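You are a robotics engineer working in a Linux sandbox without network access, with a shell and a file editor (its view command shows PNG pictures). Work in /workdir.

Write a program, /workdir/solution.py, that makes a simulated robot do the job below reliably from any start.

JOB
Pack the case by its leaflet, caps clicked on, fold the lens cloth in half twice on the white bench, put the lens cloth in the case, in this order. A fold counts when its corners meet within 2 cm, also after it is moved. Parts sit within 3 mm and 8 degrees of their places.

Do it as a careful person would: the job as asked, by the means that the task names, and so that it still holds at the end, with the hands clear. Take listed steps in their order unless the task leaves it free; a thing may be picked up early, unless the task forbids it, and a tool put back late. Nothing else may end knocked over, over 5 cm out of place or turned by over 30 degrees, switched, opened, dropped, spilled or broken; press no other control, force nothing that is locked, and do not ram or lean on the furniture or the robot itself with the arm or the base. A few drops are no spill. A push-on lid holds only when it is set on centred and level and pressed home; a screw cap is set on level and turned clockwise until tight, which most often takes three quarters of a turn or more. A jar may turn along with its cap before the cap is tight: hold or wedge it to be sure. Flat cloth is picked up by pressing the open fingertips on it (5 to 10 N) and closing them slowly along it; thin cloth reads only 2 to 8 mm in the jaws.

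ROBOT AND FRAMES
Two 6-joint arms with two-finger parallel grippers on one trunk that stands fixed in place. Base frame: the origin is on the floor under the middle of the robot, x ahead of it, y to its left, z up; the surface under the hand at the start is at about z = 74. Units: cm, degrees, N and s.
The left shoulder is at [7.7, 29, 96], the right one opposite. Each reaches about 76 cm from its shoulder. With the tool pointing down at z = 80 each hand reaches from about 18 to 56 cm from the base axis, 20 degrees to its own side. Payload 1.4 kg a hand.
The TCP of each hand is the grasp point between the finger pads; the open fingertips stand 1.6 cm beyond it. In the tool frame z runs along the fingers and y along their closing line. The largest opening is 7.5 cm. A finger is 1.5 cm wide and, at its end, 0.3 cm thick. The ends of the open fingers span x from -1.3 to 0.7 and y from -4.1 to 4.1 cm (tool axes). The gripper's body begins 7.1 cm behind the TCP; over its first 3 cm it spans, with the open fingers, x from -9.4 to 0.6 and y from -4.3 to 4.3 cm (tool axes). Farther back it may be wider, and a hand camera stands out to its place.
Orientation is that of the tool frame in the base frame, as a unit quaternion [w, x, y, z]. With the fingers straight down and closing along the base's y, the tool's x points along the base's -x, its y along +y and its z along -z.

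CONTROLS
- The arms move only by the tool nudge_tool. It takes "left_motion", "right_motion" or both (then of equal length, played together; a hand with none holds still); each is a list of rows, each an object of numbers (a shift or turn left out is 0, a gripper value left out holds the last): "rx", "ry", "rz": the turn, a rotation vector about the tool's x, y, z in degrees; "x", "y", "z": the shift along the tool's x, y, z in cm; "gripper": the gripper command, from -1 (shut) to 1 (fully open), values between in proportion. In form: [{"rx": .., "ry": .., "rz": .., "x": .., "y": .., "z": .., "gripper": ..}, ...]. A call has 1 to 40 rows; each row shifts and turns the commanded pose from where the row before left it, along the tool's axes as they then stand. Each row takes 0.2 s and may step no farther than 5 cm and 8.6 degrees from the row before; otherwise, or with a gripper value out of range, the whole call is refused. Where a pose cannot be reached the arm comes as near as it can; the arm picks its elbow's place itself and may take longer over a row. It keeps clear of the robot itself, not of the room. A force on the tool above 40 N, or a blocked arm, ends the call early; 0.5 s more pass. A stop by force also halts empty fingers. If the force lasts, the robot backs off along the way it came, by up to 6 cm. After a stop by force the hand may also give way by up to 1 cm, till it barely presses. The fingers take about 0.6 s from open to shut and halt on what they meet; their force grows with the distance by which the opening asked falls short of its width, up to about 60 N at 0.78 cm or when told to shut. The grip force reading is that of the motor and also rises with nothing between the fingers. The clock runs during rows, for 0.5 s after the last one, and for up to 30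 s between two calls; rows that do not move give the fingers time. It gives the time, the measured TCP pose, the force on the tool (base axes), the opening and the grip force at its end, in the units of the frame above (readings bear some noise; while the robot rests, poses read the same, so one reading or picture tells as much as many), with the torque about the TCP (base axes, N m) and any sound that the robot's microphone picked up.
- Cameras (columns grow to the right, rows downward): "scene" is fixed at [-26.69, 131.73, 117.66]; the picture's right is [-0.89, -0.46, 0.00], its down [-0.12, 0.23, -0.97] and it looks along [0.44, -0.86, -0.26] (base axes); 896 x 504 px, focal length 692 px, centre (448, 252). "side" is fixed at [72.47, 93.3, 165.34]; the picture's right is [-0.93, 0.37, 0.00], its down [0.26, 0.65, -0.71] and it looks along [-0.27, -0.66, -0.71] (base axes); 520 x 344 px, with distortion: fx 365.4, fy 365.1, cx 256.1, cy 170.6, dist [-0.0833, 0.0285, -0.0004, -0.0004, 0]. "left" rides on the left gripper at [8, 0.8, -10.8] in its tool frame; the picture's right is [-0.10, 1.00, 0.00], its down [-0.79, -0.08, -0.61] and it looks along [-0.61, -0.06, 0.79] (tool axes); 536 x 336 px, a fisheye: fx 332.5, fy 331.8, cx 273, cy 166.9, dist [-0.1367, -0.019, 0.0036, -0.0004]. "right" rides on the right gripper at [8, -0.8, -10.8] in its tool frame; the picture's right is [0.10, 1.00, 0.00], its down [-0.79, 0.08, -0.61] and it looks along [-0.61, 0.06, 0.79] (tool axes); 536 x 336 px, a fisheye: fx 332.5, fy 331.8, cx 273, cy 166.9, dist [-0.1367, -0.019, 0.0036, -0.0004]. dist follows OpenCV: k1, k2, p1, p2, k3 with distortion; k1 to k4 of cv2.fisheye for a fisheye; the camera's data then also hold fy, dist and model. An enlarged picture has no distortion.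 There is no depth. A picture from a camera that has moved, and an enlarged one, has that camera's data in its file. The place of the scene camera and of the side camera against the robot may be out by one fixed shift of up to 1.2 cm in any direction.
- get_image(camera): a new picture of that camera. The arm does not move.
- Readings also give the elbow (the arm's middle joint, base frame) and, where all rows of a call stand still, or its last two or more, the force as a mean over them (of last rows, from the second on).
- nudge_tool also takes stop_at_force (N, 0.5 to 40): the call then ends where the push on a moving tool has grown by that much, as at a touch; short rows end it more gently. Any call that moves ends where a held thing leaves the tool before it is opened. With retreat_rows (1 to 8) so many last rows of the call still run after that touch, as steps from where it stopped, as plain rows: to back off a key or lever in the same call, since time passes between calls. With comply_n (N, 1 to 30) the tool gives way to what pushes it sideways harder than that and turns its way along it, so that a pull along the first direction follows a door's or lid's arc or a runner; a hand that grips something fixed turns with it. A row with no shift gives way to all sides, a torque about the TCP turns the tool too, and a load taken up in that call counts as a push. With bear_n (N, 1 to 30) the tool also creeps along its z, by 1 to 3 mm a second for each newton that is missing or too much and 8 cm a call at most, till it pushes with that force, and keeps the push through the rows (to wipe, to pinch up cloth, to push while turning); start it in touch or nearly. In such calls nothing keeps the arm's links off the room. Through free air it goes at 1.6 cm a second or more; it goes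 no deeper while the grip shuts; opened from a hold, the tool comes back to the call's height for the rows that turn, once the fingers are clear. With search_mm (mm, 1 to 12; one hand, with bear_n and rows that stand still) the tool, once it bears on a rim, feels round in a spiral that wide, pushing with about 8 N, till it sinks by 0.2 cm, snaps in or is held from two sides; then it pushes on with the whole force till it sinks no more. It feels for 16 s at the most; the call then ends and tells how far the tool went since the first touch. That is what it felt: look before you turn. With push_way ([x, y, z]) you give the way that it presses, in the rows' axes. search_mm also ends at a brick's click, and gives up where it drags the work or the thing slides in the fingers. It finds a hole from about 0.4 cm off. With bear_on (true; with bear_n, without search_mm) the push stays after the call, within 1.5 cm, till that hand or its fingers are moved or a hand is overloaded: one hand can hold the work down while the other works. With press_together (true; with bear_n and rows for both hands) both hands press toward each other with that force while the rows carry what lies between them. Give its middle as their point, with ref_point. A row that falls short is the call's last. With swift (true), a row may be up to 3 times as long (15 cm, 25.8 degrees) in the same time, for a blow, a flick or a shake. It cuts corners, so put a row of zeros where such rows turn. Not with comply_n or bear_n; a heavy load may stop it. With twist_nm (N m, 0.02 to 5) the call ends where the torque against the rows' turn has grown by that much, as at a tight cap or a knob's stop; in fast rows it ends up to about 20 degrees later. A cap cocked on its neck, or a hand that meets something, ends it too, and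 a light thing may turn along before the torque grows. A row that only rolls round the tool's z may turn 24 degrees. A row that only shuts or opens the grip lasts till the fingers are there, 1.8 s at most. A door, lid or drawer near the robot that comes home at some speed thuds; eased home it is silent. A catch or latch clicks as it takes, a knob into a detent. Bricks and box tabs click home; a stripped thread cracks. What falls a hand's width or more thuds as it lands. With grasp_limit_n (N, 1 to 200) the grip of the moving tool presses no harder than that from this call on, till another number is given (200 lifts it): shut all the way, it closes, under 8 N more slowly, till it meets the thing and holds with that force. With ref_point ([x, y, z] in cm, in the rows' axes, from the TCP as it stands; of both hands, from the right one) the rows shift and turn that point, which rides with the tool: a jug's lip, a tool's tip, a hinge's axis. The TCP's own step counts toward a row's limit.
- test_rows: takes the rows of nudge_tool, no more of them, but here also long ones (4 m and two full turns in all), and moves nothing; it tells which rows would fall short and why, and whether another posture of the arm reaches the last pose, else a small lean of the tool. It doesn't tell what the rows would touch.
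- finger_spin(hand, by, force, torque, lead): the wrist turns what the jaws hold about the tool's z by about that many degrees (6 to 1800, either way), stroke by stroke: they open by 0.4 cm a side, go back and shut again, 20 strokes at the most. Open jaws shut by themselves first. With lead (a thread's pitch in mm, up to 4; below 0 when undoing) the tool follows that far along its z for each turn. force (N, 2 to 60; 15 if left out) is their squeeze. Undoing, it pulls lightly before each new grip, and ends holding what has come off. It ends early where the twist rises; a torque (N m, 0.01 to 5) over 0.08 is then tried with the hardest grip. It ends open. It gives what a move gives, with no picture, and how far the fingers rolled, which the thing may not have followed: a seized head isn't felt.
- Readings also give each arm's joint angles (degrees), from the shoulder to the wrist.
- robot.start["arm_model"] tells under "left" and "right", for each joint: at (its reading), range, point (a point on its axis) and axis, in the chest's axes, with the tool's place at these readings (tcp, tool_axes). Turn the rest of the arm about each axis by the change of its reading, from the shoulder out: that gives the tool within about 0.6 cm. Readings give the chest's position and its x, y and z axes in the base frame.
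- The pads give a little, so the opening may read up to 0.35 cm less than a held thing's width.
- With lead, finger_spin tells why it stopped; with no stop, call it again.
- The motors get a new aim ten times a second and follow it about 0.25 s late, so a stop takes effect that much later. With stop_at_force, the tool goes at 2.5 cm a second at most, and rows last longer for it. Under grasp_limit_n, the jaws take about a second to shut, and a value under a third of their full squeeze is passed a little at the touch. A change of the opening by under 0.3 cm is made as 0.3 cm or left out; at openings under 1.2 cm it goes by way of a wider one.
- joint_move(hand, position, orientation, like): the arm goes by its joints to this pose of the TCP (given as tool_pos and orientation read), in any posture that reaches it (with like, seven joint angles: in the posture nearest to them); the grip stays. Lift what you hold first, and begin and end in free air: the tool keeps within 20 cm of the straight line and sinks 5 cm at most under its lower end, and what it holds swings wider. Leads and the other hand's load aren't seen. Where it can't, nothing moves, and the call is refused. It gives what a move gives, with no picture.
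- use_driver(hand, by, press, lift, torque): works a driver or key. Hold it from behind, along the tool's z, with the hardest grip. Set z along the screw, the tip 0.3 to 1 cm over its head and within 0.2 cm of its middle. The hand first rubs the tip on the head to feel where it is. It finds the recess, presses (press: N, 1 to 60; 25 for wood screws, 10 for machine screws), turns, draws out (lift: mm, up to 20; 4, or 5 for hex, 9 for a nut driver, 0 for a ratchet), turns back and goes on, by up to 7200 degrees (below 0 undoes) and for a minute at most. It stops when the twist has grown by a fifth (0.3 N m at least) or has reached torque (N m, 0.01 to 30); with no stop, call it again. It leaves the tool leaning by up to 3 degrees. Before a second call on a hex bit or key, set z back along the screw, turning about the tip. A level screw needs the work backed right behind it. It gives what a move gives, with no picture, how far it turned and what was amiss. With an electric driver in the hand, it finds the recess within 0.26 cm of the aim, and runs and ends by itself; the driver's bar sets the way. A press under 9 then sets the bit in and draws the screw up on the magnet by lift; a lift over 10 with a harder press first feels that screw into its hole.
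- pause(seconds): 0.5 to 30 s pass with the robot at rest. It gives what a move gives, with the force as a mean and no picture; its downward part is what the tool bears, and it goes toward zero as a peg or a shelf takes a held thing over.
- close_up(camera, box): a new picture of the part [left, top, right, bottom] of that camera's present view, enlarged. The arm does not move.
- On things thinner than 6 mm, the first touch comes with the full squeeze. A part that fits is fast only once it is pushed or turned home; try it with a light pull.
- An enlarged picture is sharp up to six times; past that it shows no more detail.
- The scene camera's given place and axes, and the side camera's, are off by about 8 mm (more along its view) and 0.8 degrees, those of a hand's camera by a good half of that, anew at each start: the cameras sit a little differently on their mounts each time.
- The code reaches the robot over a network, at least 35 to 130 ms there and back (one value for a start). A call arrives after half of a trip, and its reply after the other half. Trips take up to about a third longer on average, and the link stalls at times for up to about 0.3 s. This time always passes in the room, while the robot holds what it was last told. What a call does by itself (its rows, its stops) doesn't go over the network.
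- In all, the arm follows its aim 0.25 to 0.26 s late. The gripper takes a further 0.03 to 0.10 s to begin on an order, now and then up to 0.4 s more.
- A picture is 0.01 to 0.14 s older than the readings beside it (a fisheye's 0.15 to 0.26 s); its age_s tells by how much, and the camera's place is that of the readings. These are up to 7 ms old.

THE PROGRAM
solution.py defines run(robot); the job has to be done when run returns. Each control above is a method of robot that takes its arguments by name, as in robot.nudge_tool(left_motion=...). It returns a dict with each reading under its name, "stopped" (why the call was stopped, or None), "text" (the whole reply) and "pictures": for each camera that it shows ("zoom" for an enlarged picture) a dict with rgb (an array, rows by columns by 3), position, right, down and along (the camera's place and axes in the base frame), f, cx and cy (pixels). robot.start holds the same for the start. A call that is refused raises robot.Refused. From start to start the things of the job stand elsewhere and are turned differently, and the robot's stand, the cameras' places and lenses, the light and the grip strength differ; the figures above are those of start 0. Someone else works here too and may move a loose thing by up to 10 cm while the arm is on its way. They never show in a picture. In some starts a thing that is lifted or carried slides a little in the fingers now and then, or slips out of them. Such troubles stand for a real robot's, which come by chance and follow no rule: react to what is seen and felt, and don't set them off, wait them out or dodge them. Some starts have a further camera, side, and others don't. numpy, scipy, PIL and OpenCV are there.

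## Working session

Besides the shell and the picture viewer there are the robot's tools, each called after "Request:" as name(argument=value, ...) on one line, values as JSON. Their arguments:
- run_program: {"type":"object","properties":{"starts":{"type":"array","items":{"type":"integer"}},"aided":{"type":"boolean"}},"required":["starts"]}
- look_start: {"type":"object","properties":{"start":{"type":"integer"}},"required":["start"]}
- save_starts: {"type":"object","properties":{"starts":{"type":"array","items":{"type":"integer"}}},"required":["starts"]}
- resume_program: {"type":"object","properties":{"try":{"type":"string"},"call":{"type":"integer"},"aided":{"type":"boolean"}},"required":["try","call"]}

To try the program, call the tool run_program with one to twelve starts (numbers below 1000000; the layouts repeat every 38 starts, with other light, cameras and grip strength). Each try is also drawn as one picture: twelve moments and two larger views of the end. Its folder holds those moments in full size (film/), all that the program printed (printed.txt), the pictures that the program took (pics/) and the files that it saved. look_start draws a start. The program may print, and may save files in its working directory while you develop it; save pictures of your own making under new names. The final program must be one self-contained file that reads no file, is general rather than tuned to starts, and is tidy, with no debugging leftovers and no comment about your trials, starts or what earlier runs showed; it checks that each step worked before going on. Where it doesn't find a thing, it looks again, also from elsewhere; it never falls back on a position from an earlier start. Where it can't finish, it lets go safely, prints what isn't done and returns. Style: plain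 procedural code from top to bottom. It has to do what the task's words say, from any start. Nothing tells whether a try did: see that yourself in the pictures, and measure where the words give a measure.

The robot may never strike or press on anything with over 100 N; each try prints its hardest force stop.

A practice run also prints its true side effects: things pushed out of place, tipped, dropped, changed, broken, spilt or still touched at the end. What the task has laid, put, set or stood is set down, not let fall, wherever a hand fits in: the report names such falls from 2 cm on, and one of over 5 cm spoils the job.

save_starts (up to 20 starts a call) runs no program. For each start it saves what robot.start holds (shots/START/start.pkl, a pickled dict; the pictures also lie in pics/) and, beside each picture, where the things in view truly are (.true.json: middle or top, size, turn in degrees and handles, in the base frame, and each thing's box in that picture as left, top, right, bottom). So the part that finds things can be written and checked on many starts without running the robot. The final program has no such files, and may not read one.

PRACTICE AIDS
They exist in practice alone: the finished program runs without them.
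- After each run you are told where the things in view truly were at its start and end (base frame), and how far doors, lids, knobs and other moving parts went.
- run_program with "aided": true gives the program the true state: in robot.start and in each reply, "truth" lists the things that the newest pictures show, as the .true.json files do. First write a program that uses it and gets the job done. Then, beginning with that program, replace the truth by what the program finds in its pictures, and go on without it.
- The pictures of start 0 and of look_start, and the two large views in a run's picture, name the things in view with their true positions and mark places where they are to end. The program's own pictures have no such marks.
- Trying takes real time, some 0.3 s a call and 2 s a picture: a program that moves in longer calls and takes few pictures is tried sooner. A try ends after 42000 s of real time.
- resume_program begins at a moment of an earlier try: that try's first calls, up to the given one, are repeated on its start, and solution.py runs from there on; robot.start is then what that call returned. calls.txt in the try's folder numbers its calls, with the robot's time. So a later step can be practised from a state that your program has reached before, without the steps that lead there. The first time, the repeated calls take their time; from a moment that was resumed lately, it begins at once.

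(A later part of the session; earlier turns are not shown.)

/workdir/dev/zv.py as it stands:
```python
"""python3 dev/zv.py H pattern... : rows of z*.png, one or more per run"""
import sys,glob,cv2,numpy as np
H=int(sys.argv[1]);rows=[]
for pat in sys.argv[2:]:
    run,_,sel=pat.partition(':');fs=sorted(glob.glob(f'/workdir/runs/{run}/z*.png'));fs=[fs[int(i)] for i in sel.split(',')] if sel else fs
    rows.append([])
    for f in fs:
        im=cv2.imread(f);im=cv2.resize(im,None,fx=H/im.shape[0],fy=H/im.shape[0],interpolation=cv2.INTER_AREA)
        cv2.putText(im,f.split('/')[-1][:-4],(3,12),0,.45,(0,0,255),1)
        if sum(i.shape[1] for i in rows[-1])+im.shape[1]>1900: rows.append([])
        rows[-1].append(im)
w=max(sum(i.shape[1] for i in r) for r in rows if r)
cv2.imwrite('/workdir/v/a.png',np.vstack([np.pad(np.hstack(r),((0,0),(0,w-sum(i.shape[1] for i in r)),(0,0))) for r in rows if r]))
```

Request:
run_program(starts=[23,11,5,4,14,8], aided=true)

```text
start 23: the program ran to its end; ended at 186 s after 96 calls; force stops 0; side effects: none; picture: runs/032_start23/film.png
truly, at the start (base frame, cm): polish tin middle [35.1, -39.2, 75.6], turned 99.0 degrees; eye loupe middle [44.4, -17.0, 75.8], turned 0.0 degrees; lens brush middle [43.0, -9.6, 77.8], turned -24.0 degrees; dust blower middle [37.4, -20.7, 78.6], turned -95.0 degrees; swab tube middle [32.8, -27.6, 77.5], turned -59.0 degrees; lens cleaner middle [43.8, -31.3, 78.1], turned 73.0 degrees; cleaner cap middle [41.1, 3.3, 75.3], turned -56.0 degrees; swab cap middle [33.9, 7.1, 74.7], turned -25.0 degrees; polish cap middle [33.4, -12.1, 74.6], turned 20.0 degrees; lens cloth middle [51.1, 27.5, 74.0], its own corners [[40.8, 45.5, 74.1], [33.4, 18.4, 74.1], [60.6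, 10.4, 74.1], [68.1, 37.5, 74.1]], 100% lying open; white bench top [64.0, 3.5, 74.0], turned -90.0 degrees; case top [58.0, -20.9, 74.5], turned -90.0 degrees; blue case middle [58.0, -14.5, 75.2], turned -90.0 degrees
truly, at the end (base frame, cm): polish tin middle [35.1, -39.2, 75.6], turned 99.0 degrees; eye loupe middle [44.4, -17.0, 75.8], turned 0.0 degrees; lens brush middle [43.0, -9.6, 77.8], turned -24.0 degrees; dust blower middle [37.4, -20.7, 78.6], turned -95.0 degrees; swab tube middle [32.8, -27.6, 77.5], turned -59.0 degrees; lens cleaner middle [43.8, -31.3, 78.1], turned 73.0 degrees; cleaner cap middle [41.1, 3.3, 75.3], turned -56.0 degrees; swab cap middle [33.9, 7.1, 74.7], turned -25.0 degrees; polish cap middle [33.4, -12.1, 74.6], turned 20.0 degrees; lens cloth middle [48.2, 14.1, 74.5], its own corners [[39.7, 20.3, 74.1], [41.0, 18.4, 74.1], [43.2, 22.6, 74.1], [43.2, 18.8, 74.2]], 28% lying open; white bench top [64.0, 3.5, 74.0], turned -90.0 degrees; case top [58.0, -20.9, 74.5], turned -90.0 degrees; blue case middle [58.0, -14.5, 75.2], turned -90.0 degrees
FAILED le('there is no way to ' + what)
<run_path>.Trouble: there is no way to bring the cloth to the case

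start 11: the program ran to its end; ended at 265 s after 128 calls; force stops 0; side effects: none; picture: runs/032_start11/film.png
truly, at the start (base frame, cm): polish tin middle [38.0, -22.0, 75.6], turned -149.0 degrees; eye loupe middle [39.4, -46.9, 75.8], turned -65.0 degrees; lens brush middle [28.4, -19.5, 77.8], turned 173.0 degrees; dust blower middle [30.0, -39.6, 78.6], turned -156.0 degrees; swab tube middle [38.0, -32.6, 77.5], turned -173.0 degrees; lens cleaner middle [34.2, -14.1, 78.1], turned 105.0 degrees; cleaner cap middle [33.0, -5.1, 75.3], turned 153.0 degrees; swab cap middle [38.8, -6.2, 74.7], turned -56.0 degrees; polish cap middle [29.2, -28.3, 74.6], turned 79.0 degrees; lens cloth middle [51.2, 20.3, 74.0], its own corners [[39.4, 37.3, 74.1], [34.4, 9.7, 74.1], [62.2, 4.1, 74.1], [67.3, 31.7, 74.1]], 100% lying open; white bench top [59.0, -6.5, 74.0], turned -90.0 degrees; case top [53.0, -30.9, 74.5], turned -90.0 degrees; blue case middle [53.0, -24.5, 75.2], turned -90.0 degrees
truly, at the end (base frame, cm): polish tin middle [38.0, -22.0, 75.6], turned -149.0 degrees; eye loupe middle [39.4, -46.9, 75.8], turned -65.0 degrees; lens brush middle [28.4, -19.5, 77.8], turned 173.0 degrees; dust blower middle [30.0, -39.6, 78.6], turned -156.0 degrees; swab tube middle [38.0, -32.6, 77.5], turned -173.0 degrees; lens cleaner middle [34.2, -14.1, 78.1], turned 105.0 degrees; cleaner cap middle [33.0, -5.1, 75.3], turned 153.0 degrees; swab cap middle [38.8, -6.2, 74.7], turned -56.0 degrees; polish cap middle [29.2, -28.3, 74.6], turned 79.0 degrees; lens cloth middle [52.7, -33.1, 75.5], its own corners [[45.5, -25.2, 74.8], [52.1, -28.2, 74.6], [50.4, -27.1, 74.6], [50.1, -23.6, 74.7]], 25% lying open; white bench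 top [59.0, -6.5, 74.0], turned -90.0 degrees; case top [53.0, -30.9, 74.5], turned -90.0 degrees; spot lens middle [37.5, 76.5, 74.5], turned -90.0 degrees; lamp hood middle [47.5, 73.0, 76.8], turned -90.0 degrees

start 5: the program ran to its end; ended at 282 s after 139 calls; force stops 0; side effects: none; picture: runs/032_start5/film.png
truly, at the start (base frame, cm): polish tin middle [38.4, -30.8, 75.6], turned 38.0 degrees; eye loupe middle [37.1, -14.2, 75.8], turned -1.0 degrees; lens brush middle [30.1, -13.9, 77.8], turned -83.0 degrees; dust blower middle [44.8, -44.4, 78.6], turned 178.0 degrees; swab tube middle [28.4, -23.6, 77.5], turned 72.0 degrees; lens cleaner middle [37.7, -4.5, 78.1], turned 145.0 degrees; cleaner cap middle [31.8, 7.7, 75.3], turned 27.0 degrees; swab cap middle [33.0, 2.2, 74.7], turned 22.0 degrees; polish cap middle [36.9, -22.5, 74.6], turned -29.0 degrees; lens cloth middle [47.9, 27.9, 74.0], its own corners [[32.5, 41.6, 74.1], [34.2, 13.5, 74.1], [62.5, 14.7, 74.1], [60.8, 42.8, 74.1]], 100% lying open; white bench top [59.0, 3.5, 74.0], turned -90.0 degrees; case top [53.0, -20.9, 74.5], turned -90.0 degrees; blue case middle [53.0, -14.5, 75.2], turned -90.0 degrees
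truly, at the end (base frame, cm): polish tin middle [38.4, -30.8, 75.6], turned 38.0 degrees; eye loupe middle [37.1, -14.2, 75.8], turned -1.0 degrees; lens brush middle [30.1, -13.9, 77.8], turned -83.0 degrees; dust blower middle [44.8, -44.4, 78.6], turned 178.0 degrees; swab tube middle [28.4, -23.6, 77.5], turned 72.0 degrees; lens cleaner middle [37.7, -4.5, 78.1], turned 145.0 degrees; cleaner cap middle [31.8, 7.7, 75.3], turned 27.0 degrees; swab cap middle [33.0, 2.2, 74.7], turned 22.0 degrees; polish cap middle [36.9, -22.5, 74.6], turned -29.0 degrees; lens cloth middle [53.1, -22.5, 75.3], its own corners [[46.6, -15.0, 75.1], [47.2, -19.9, 74.5], [47.4, -14.7, 74.6], [49.7, -14.4, 74.8]], 24% lying open; white bench top [59.0, 3.5, 74.0], turned -90.0 degrees; case top [53.0, -20.9, 74.5], turned -90.0 degrees

start 4: the program ran to its end; ended at 249 s after 127 calls; force stops 0; side effects: none; picture: runs/032_start4/film.png
truly, at the start (base frame, cm): polish tin middle [31.2, -34.3, 75.6], turned -82.0 degrees; eye loupe middle [37.9, -22.4, 75.8], turned -93.0 degrees; lens brush middle [37.7, -28.2, 77.8], turned 51.0 degrees; dust blower middle [34.0, -43.2, 78.6], turned 106.0 degrees; swab tube middle [38.0, -8.8, 77.5], turned -84.0 degrees; lens cleaner middle [29.7, -26.4, 78.1], turned -116.0 degrees; cleaner cap middle [36.3, -3.0, 75.3], turned 171.0 degrees; swab cap middle [28.4, -4.0, 74.7], turned -64.0 degrees; polish cap middle [29.4, -19.3, 74.6], turned -78.0 degrees; lens cloth middle [47.6, 25.7, 74.0], its own corners [[33.2, 40.5, 74.1], [32.8, 12.4, 74.1], [61.1, 11.4, 74.1], [61.6, 39.5, 74.1]], 100% lying open; white bench top [59.0, -1.5, 74.0], turned -90.0 degrees; case top [53.0, -25.9, 74.5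], turned -90.0 degrees; blue case middle [53.0, -19.5, 75.2], turned -90.0 degrees
truly, at the end (base frame, cm): polish tin middle [31.2, -34.3, 75.6], turned -82.0 degrees; eye loupe middle [37.9, -22.4, 75.8], turned -93.0 degrees; lens brush middle [37.7, -28.2, 77.8], turned 51.0 degrees; dust blower middle [34.0, -43.2, 78.6], turned 106.0 degrees; swab tube middle [38.0, -8.8, 77.5], turned -84.0 degrees; lens cleaner middle [29.7, -26.4, 78.1], turned -116.0 degrees; cleaner cap middle [36.3, -3.0, 75.3], turned 171.0 degrees; swab cap middle [28.4, -4.0, 74.7], turned -64.0 degrees; polish cap middle [29.4, -19.3, 74.6], turned -78.0 degrees; lens cloth middle [52.4, -27.8, 75.3], its own corners [[44.5, -21.6, 74.6], [46.8, -22.1, 74.6], [48.1, -19.1, 74.6], [46.4, -21.2, 74.6]], 28% lying open; white bench top [59.0, -1.5, 74.0], turned -90.0 degrees; case top [53.0, -25.9, 74.5], turned -90.0 degrees

start 14: the program ran to its end; ended at 248 s after 112 calls; force stops 0; side effects: none; picture: runs/032_start14/film.png
truly, at the start (base frame, cm): polish tin middle [41.4, -38.1, 75.6], turned -83.0 degrees; eye loupe middle [48.7, -14.3, 75.8], turned -99.0 degrees; lens brush middle [47.9, -7.1, 77.8], turned -152.0 degrees; dust blower middle [57.4, -45.2, 78.6], turned 39.0 degrees; swab tube middle [49.5, -30.1, 77.5], turned 164.0 degrees; lens cleaner middle [42.0, -27.0, 78.1], turned -85.0 degrees; cleaner cap middle [38.3, 5.8, 75.3], turned 114.0 degrees; swab cap middle [45.7, 2.6, 74.7], turned -108.0 degrees; polish cap middle [39.2, -13.2, 74.6], turned -110.0 degrees; lens cloth middle [58.0, 28.8, 74.0], its own corners [[45.1, 44.9, 74.1], [41.9, 17.0, 74.1], [70.0, 13.3, 74.1], [73.3, 41.2, 74.1]], 100% lying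 open; white bench top [69.0, 3.5, 74.0], turned -90.0 degrees; case top [63.0, -20.9, 74.5], turned -90.0 degrees; blue case middle [63.0, -14.5, 75.2], turned -90.0 degrees
truly, at the end (base frame, cm): polish tin middle [41.4, -38.1, 75.6], turned -83.0 degrees; eye loupe middle [48.7, -14.3, 75.8], turned -99.0 degrees; lens brush middle [47.9, -7.1, 77.8], turned -152.0 degrees; dust blower middle [57.4, -45.2, 78.6], turned 39.0 degrees; swab tube middle [49.5, -30.1, 77.5], turned 164.0 degrees; lens cleaner middle [42.0, -27.0, 78.1], turned -85.0 degrees; cleaner cap middle [38.3, 5.8, 75.3], turned 114.0 degrees; swab cap middle [45.7, 2.6, 74.7], turned -108.0 degrees; polish cap middle [39.2, -13.2, 74.6], turned -110.0 degrees; lens cloth middle [44.4, 16.9, 74.8], its own corners [[37.1, 24.2, 74.1], [37.2, 19.9, 74.1], [39.2, 25.2, 74.1], [38.5, 23.9, 74.1]], 26% lying open; white bench top [69.0, 3.5, 74.0], turned -90.0 degrees; case top [63.0, -20.9, 74.5], turned -90.0 degrees; blue case middle [63.0, -14.5, 75.2], turned -90.0 degrees
FAILED le('there is no way to ' + what)
<run_path>.Trouble: there is no way to bring the cloth to the case

start 8: the program ran to its end; ended at 290 s after 127 calls; force stops 0; side effects: none; picture: runs/032_start8/film.png
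truly, at the start (base frame, cm): polish tin middle [41.1, -10.8, 75.6], turned -3.0 degrees; eye loupe middle [34.8, -17.7, 75.8], turned 104.0 degrees; lens brush middle [42.3, -1.6, 77.8], turned 65.0 degrees; dust blower middle [47.3, -39.2, 78.6], turned 63.0 degrees; swab tube middle [33.3, -25.3, 77.5], turned -130.0 degrees; lens cleaner middle [42.4, -24.7, 78.1], turned -38.0 degrees; cleaner cap middle [41.7, 9.1, 75.3], turned -91.0 degrees; swab cap middle [32.6, 3.0, 74.7], turned 162.0 degrees; polish cap middle [43.9, -18.2, 74.6], turned 85.0 degrees; lens cloth middle [54.9, 33.3, 74.0], its own corners [[37.9, 45.0, 74.1], [43.1, 17.3, 74.1], [71.0, 22.0, 74.1], [65.9, 49.7, 74.1]], 100% lying open; white bench top [64.0, 8.5, 74.0], turned -90.0 degrees; case top [58.0, -15.9, 74.5], turned -90.0 degrees; blue case middle [58.0, -9.5, 75.2], turned -90.0 degrees
truly, at the end (base frame, cm): polish tin middle [41.1, -10.8, 75.6], turned -3.0 degrees; eye loupe middle [34.8, -17.7, 75.8], turned 104.0 degrees; lens brush middle [42.3, -1.6, 77.8], turned 65.0 degrees; dust blower middle [47.3, -39.2, 78.6], turned 63.0 degrees; swab tube middle [33.3, -25.3, 77.5], turned -130.0 degrees; lens cleaner middle [42.4, -24.7, 78.1], turned -38.0 degrees; cleaner cap middle [41.7, 9.1, 75.3], turned -91.0 degrees; swab cap middle [32.6, 3.0, 74.7], turned 162.0 degrees; polish cap middle [43.9, -18.2, 74.6], turned 85.0 degrees; lens cloth middle [39.1, 20.3, 74.8], its own corners [[31.5, 27.4, 74.1], [32.4, 23.5, 74.1], [34.1, 28.9, 74.1], [32.8, 27.2, 74.1]], 27% lying open; white bench top [64.0, 8.5, 74.0], turned -90.0 degrees; case top [58.0, -15.9, 74.5], turned -90.0 degrees; blue case middle [58.0, -9.5, 75.2], turned -90.0 degrees
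FAILED le('there is no way to ' + what)
<run_path>.Trouble: there is no way to bring the cloth to the case
```

```bash
cd /workdir; for s in 23 11 5 4 14 8; do echo "== $s"; grep -v -e '   fit' -e settle -e 'open .* top' -e '^  File' -e '^    [a-zA-Z]*[=(]' runs/032_start$s/log.txt | cut -c1-170 | tr -s ' ' | tr '\n' '|' | sed 's/| w /w /g; s/| \(left\|right\) \([-0-9]*\)\.0 / \1\2:/g' | tr '|' '\n'; done; python3 dev/zv.py 150 032_start23 032_start11 032_start5 032_start4 032_start14 032_start8
```

```text
== 23
 reach 0.48 0.32 [47.25 21.5 ] 80.0
look rect [50. 27.27] [73.76 27.9 28.35] 2
 strip 0.26 right180:None right90:1.03 right-90:-0.76 left180:-0.63 left90:0.84 left-90:-0.06
 fold [51.87 18.76] 75.0 1.0 [ 0. 35. 0.] [12. 15. 0.]
 pinched adj [24.9 28.2 24.9 28.1] diag 38.2 36.9 mean [50.8 28. 74.1]w 0.19 0.19
 corners F1 [[45.1, 36.4], [36.7, 9.6], [37.4, 9.3], [47.7, 33.4]]
 F1 adj [ 4. 28.1 0.8 26.2] diag 28.2 26.2 mean [41.7 22.2 74.3]
strip rect [47.04 20.49] [72.9 28.58 14.28] 4
 expected [47.25 20. ] 165 call 71
 again 0.56 left 342.9 [ 0. 15. 0.] [47.25 9.16] 0.0 1.0 left0:0.43 left180:None left90:0.67 left-90:0.62
 pinched adj [ 3.6 21.8 2.3 23.2] diag 23.9 21.2 mean [41.4 22.8 74.1]w 0.21 3.57
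 up adj [4.4 4.4 3. 3.8] diag 6.0 2.3 mean [41.3 23.8 78.4]w 0.21 3.57
 there adj [4.5 4.4 3. 3.8] diag 5.3 2.0 mean [42.2 26.9 78.5]w 0.21 3.57
 corners F2 [[39.7, 20.3], [41.0, 18.4], [43.2, 22.6], [43.2, 18.8]]
 F2 adj [3.8 2.3 4.7 3.8] diag 4.2 2.2 mean [41.8 20. 74.1]
packet rect [47.68 14.62] [98.13 15.52 14.95] 2
 expected [47.25 14. ] 0 call 87
Traceback (most recent call last):
<run_path>.Trouble: there is no way to bring the cloth to the case

== 11
 reach 0.23 0.17 [50.5 18.5] 80.0
look rect [52.01 21.36] [78.57 28.45 28.16] 4
 strip 0.14 right180:-0.01 right90:-0.79 right-90:0.07 left180:-0.08 left90:0.5 left-90:-0.1
 fold [51.58 10.77] 75.0 1.0 [ 0. 35. 0.] [0. 5. 0.]
 pinched adj [24.6 28.2 25. 28.2] diag 38.0 37.1 mean [50.7 20.9 74.1]w 0.19 0.19
 corners F1 [[42.5, 27.3], [35.0, 0.2], [35.4, -0.1], [44.1, 26.7]]
 F1 adj [ 1.7 28.1 0.5 28.2] diag 28.3 28.0 mean [39.2 13.5 74.1]
strip rect [46.18 12.52] [72.68 28.38 14.31] 4
 expected [47. 12.] 165 call 75
 again 0.11 left 342.68 [ 0. 15. 0.] [41.76 3.37] -15.0 1.0 left0:-0.34 left180:None left90:0.02 left-90:0.39
 pinched adj [ 4. 21.5 1.4 25.2] diag 22.7 24.1 mean [39. 13.3 74.1]w 0.25 3.56
 up adj [4.6 5. 2. 1.6] diag 5.5 3.1 mean [40.4 12.8 77.1]w 0.25 3.56
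 there adj [5. 5.7 2. 1.6] diag 6.0 3.1 mean [40. 19.7 77.6]w 0.25 3.56
 corners F2 [[35.5, 15.4], [37.0, 10.7], [39.3, 14.2], [39.9, 15.7]]
 F2 adj [4.4 4.9 4.2 1.6] diag 4.0 5.8 mean [37.9 14. 74.1]
packet rect [43.42 8.62] [85.6 15.41 16.01] 3
 expected [43. 8.] -15 call 93
 stow 0.02 -4.4 [ 0. 15. 0.] [ 52.99 -34.82] -1.05 1.0 right0:0.16 right180:None right-90:0.94
 pinched adj [4.9 4.2 4.4 1.7] diag 4.1 6.0 mean [38. 13.4 74.1]w 7.5 0.34
 up adj [4.7 6. 0.7 2.6] diag 5.3 3.2 mean [40.4 4.5 75.9]w 7.5 0.34
 there adj [4.6 6. 0.7 2.8] diag 5.3 3.3 mean [ 50. -23.8 76.4]w 7.5 0.34
 laid adj [5. 6.3 1.3 3.4] diag 5.1 4.0 mean [ 50. -26.8 74.7]w 7.5 0.34
 corners END [[45.5, -25.2], [52.1, -28.2], [50.4, -27.1], [50.1, -23.6]]
 END adj [4.9 7.3 2. 3.5] diag 5.3 5.0 mean [ 49.5 -26. 74.7]
 end adj [4.9 7.3 2. 3.5] diag 5.3 5.0 mean [ 49.5 -26. 74.7]
== 5
 reach 1.1 0.25 [44. 24.5] 90.0
 reach 0.07 0.07 [42.93 24.34] 93.18
look rect [42.93 24.34] [93.18 28.5 28.89] 4
 strip 0.13 right180:-0.03 right90:0.64 right-90:-0.22 left180:-0.04 left90:1.14 left-90:-0.01
 fold [49.42 20. ] 90.0 1.0 [ 0. 25. 0.] [ 0. 15. 0.]
 pinched adj [24.6 28.1 24.9 28.2] diag 37.8 37.2 mean [43.1 24.4 74.1]w 0.17 0.18
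 corners F1 [[36.9, 34.1], [37.7, 6.0], [38.2, 5.7], [37.9, 33.9]]
 F1 adj [ 1. 28.1 0.6 28.2] diag 28.4 27.9 mean [37.7 19.9 74.1]
strip rect [43.82 20. ] [90.57 28.14 14.14] 2
 expected [44.5 20. ] 180 call 85
 again 0.27 left 360.57 [ 0. 15. 0.] [43.73 9.43] 15.0 1.0 left0:-0.41 left180:None left90:0.19 left-90:0.57
 pinched adj [ 2. 22.9 1.4 25.3] diag 24.3 23.9 mean [38.4 19.8 74.1]w 0.22 3.58
 up adj [5.2 6. 2.7 3.6] diag 5.9 4.6 mean [39.3 18.2 77.1]w 0.22 3.58
 there adj [4.5 5.6 3.1 3.3] diag 5.4 4.6 mean [35.4 22.4 77.3]w 0.22 3.58
 corners F2 [[34.1, 19.2], [36.6, 13.9], [34.7, 19.9], [36.4, 20.6]]
 F2 adj [2.7 5.9 6.3 1.8] diag 1.0 6.7 mean [35.4 18.4 74.2]
packet rect [42.58 14.22] [101.31 14.8 14.45] 4
 expected [42.5 14. ] 15 call 105
 stow 0.11 11.31 [ 0. 25. 0.] [ 52.76 -25.24] -0.33 1.0 right0:None right180:None right-90:0.35
 pinched adj [3.6 4.5 6.4 2.1] diag 2.4 6.3 mean [35.8 17.4 74.2]w 7.5 0.37
 up adj [3.9 4. 5.1 2.9] diag 3.3 5.8 mean [39. 11. 76.4]w 7.5 0.36
 there adj [3.8 3.8 5. 3.2] diag 3.0 5.8 mean [ 48.1 -12.2 77.4]w 7.5 0.37
 laid adj [4. 3.8 5.2 2.5] diag 2.1 5.9 mean [ 47.7 -16.4 74.8]w 7.5 0.37
 corners END [[46.6, -15.0], [47.2, -19.9], [47.4, -14.7], [49.7, -14.4]]
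 END adj [3.2 5. 5.2 2.3] diag 1.0 6.0 mean [ 47.7 -16. 74.8]
 end adj [3.2 5. 5.2 2.3] diag 1.0 6.0 mean [ 47.7 -16. 74.8]
== 4
 reach 0.2 0.15 [44.75 23. ] 90.0
look rect [46.56 25.68] [89.43 28.38 28.4 ] 4
 strip 0.11 right180:0.32 right90:-0.12 right-90:-0.27 left180:0.1 left90:0.42 left-90:0.35
 fold [44.55 18. ] 90.0 1.0 [ 0. 35. 0.] [ 0. 15. 0.]
 pinched adj [24.7 28.1 25. 28.2] diag 38.1 37.0 mean [46.9 26.1 74.1]w 0.16 0.16
 corners F1 [[32.9, 33.3], [32.3, 5.1], [32.5, 4.6], [34.1, 32.7]]
 F1 adj [ 1.3 28.2 0.5 28.1] diag 28.7 27.7 mean [32.9 18.9 74.1]
strip rect [38.23 18.45] [87.17 28.08 14.1 ] 3
 expected [39.75 18. ] 180 call 71
 again 0.11 left 357.17 [ 0. 15. 0.] [35.75 9.28] 0.0 1.0 left0:-0.1 left180:None left90:0.01 left-90:0.38
 pinched adj [ 1. 22.1 2.3 24.4] diag 24.3 22.3 mean [32.6 19.2 74.1]w 0.2 3.56
 up adj [3. 4.5 2.8 2.6] diag 5.2 1.6 mean [33.4 20. 77.5]w 0.2 3.56
 there adj [2.6 3.9 2.8 2.6] diag 4.8 1.5 mean [31. 26. 77.8]w 0.2 3.56
 corners F2 [[29.9, 20.8], [30.5, 18.0], [32.7, 22.5], [31.4, 20.6]]
 F2 adj [1.5 2.9 5. 2.3] diag 3.3 2.8 mean [31.1 20.5 74.1]
packet rect [36.18 14.27] [88.73 15.79 14.15] 4
 expected [35.75 14. ] 0 call 91
 stow 0.01 -1.27 [ 0. 15. 0.] [ 52.03 -30.94] -0.35 1.0 right0:-2.06 right180:None right-90:0.88
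 pinched adj [1.1 2.2 5.1 2.5] diag 3.3 2.6 mean [31.2 19.9 74.1]w 7.52 0.6
 up adj [2. 4.1 2.4 3.6] diag 5.2 2.9 mean [32.8 11.2 76.3]w 7.52 0.6
 there adj [2. 4.5 2. 3.5] diag 5.0 3.6 mean [ 46.4 -18.5 76.4]w 7.52 0.6
 laid adj [1.9 2.1 3.3 2.3] diag 4.0 1.2 mean [ 46.6 -21. 74.6]w 7.52 0.6
 ! 105 None right hand out of reach, approached as far as the arm can: row 1 (row 1: the arm can't take that pose from this posture; short by 0.0 cm and 4.0 degrees)
 corners END [[44.5, -21.6], [46.8, -22.1], [48.1, -19.1], [46.4, -21.2]]
 END adj [1.9 2.4 3.3 2.7] diag 4.4 1.0 mean [ 46.4 -21. 74.6]
 end adj [1.9 2.4 3.3 2.7] diag 4.4 1.0 mean [ 46.4 -21. 74.6]
== 14
 reach inf 0.46 [52.5 23. ] 80.0
 reach 0.53 0.33 [51. 23.] 80.0
look rect [51.62 24.58] [86.76 27.43 28.36] 4
 strip 0.21 right180:None right90:0.66 right-90:1.36 left180:-0.26 left90:0.99 left-90:-0.21
 fold [49.29 24. ] 90.0 1.0 [-12. 35. 0.] [ 0. 15. 0.]
 pinched adj [24.4 28.2 24.5 28.1] diag 37.4 37.3 mean [51.6 24.4 74.1]w 0.17 0.15
 corners F1 [[37.8, 38.3], [37.2, 10.1], [37.6, 10.1], [39.0, 38.2]]
 F1 adj [ 1.2 28.2 0.4 28.1] diag 28.2 28.2 mean [37.9 24.2 74.1]
strip rect [43.67 23.65] [88.21 27.91 14.03] 3
 expected [44.5 24. ] 180 call 85
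 again 0.47 left 358.21 [ 0. 15. 0.] [43.5 12.32] 0.0 1.0 left0:-0.22 left180:None left90:-0.09 left-90:0.72
 pinched adj [ 1.2 22.2 1.8 24.3] diag 24.0 22.5 mean [37.6 24.3 74.1]w 0.2 3.55
 up adj [2.6 3.4 2.7 2.6] diag 4.3 0.9 mean [38.6 25.2 77.1]w 0.2 3.55
 there adj [2.3 3.4 2.7 2.6] diag 4.1 1.3 mean [38.2 28.5 77.5]w 0.2 3.55
 corners F2 [[37.1, 24.2], [37.2, 19.9], [39.2, 25.2], [38.5, 23.9]]
 F2 adj [1.4 4.3 5.7 1.5] diag 2.3 4.2 mean [38. 23.3 74.1]
packet rect [43.85 17.06] [87.56 15.55 14.31] 3
 expected [43.5 17. ] 0 call 103
Traceback (most recent call last):
<run_path>.Trouble: there is no way to bring the cloth to the case

== 8
 reach inf 0.75 [44.5 29. ] 90.0
 reach 1.0 0.4 [44.5 29. ] 90.0
 reach 0.3 0.29 [43. 29.] 90.0
look rect [44.56 28.56] [89.46 28.15 27.9 ] 2
 strip 0.21 right180:None right90:0.16 right-90:-0.78 left180:-0.13 left90:0.47 left-90:-0.19
 fold [42.17 26. ] 90.0 1.0 [ 0. 35. 0.] [0. 5. 0.]
 pinched adj [24.4 28.2 24.8 28.1] diag 37.7 37.1 mean [44.8 29.1 74.1]w 0.18 0.16
 corners F1 [[29.9, 40.0], [30.9, 11.9], [31.4, 11.6], [30.8, 39.8]]
 F1 adj [ 0.9 28.1 0.6 28.2] diag 28.4 27.9 mean [30.7 25.8 74.1]
strip rect [36.67 25.63] [90.7 27.93 14.01] 3
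 expected [37.5 26. ] 180 call 100
 again 0.5 left 360.7 [ 0. 15. 0.] [38.5 15.32] 0.0 1.0 left0:-0.29 left180:None left90:0.15 left-90:0.42
 pinched adj [ 1. 22.7 1.6 24.4] diag 24.3 22.8 mean [30.8 26. 74.2]w 0.21 3.34
 up adj [2.5 3.9 2.9 2.7] diag 4.7 1.7 mean [31.8 27.5 77.3]w 0.21 3.34
 there adj [2.7 4.6 2.9 2.9] diag 5.1 2.0 mean [33.6 33.5 77. ]w 0.21 3.34
 corners F2 [[31.5, 27.4], [32.4, 23.5], [34.1, 28.9], [32.8, 27.2]]
 F2 adj [1.3 4. 5.7 2.1] diag 3.0 3.7 mean [32.7 26.8 74.1]
packet rect [38.38 20.62] [90. 15.75 14.25] 3
 expected [38.5 20. ] 0 call 118
Traceback (most recent call last):
<run_path>.Trouble: there is no way to bring the cloth to the case
```

View /workdir/v/a.png

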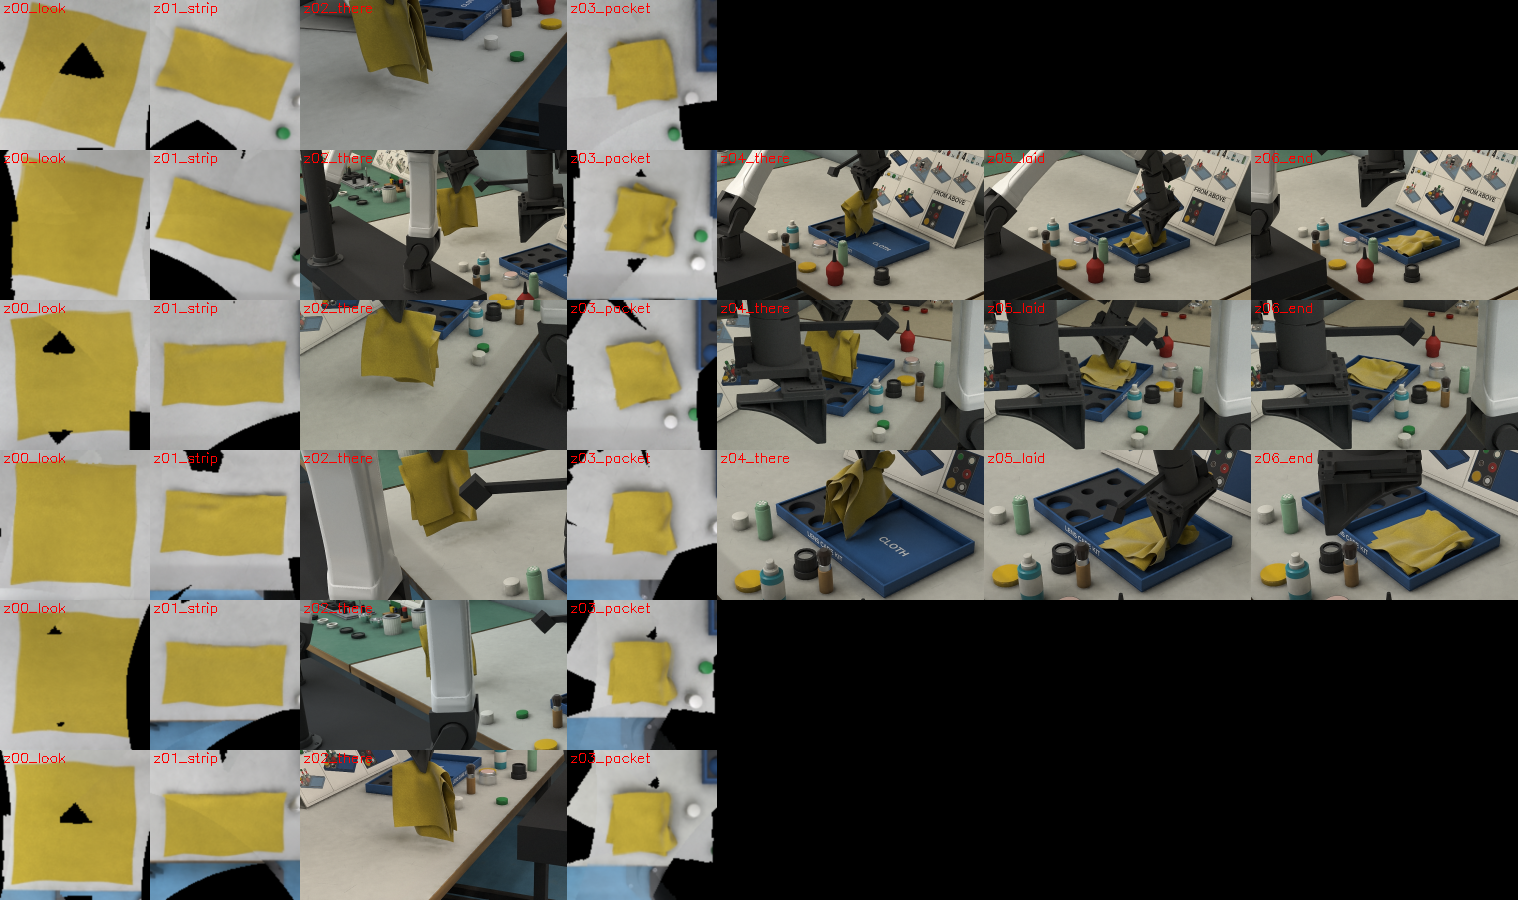

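```bash
cd /workdir; for s in 23 11 5 4 14 8; do grep -m1 '^there' runs/032_start$s/log.txt | cut -c1-130; done; python3 - <<'EOF'
import cv2,numpy as np
ims=[cv2.imread(f'runs/032_start{s}/z02_there.png') for s in (5,8)]+[cv2.imread(f'runs/032_start{s}/z03_packet.png') for s in (4,8)]
cv2.imwrite('v/a.png',np.hstack([cv2.resize(i,None,fx=330/i.shape[0],fy=330/i.shape[0],interpolation=cv2.INTER_AREA) for i in ims]))
EOF
```

```text
there [[41.7, 30.1, 79.3], [41.5, 25.7, 78.8], [42.7, 26.0, 76.1], [43.1, 25.9, 79.9]] open 0.08 top 92.5 gaps [4.5 4.4 3.  3.8]
there [[40.4, 23.6, 78.8], [39.1, 18.1, 78.6], [40.1, 17.9, 76.9], [40.6, 19.3, 76.2]] open 0.09 top 92.3 gaps [5.  5.7 2.  1.6]
there [[33.4, 25.3, 78.0], [35.0, 20.0, 78.7], [35.6, 20.9, 75.8], [37.4, 23.5, 76.8]] open 0.1 top 92.6 gaps [4.5 5.6 3.1 3.3]
there [[30.5, 28.6, 78.5], [30.8, 24.7, 78.6], [31.5, 24.7, 75.9], [31.1, 26.1, 78.1]] open 0.08 top 92.7 gaps [2.6 3.9 2.8 2.6]
there [[38.2, 30.8, 77.8], [37.7, 27.5, 78.3], [38.6, 27.2, 75.8], [38.4, 28.5, 78.0]] open 0.09 top 92.5 gaps [2.3 3.4 2.7 2.6]
there [[34.7, 36.2, 77.6], [32.5, 32.2, 77.9], [33.4, 31.9, 75.2], [33.7, 33.7, 77.4]] open 0.08 top 92.0 gaps [2.7 4.6 2.9 2.9]
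```

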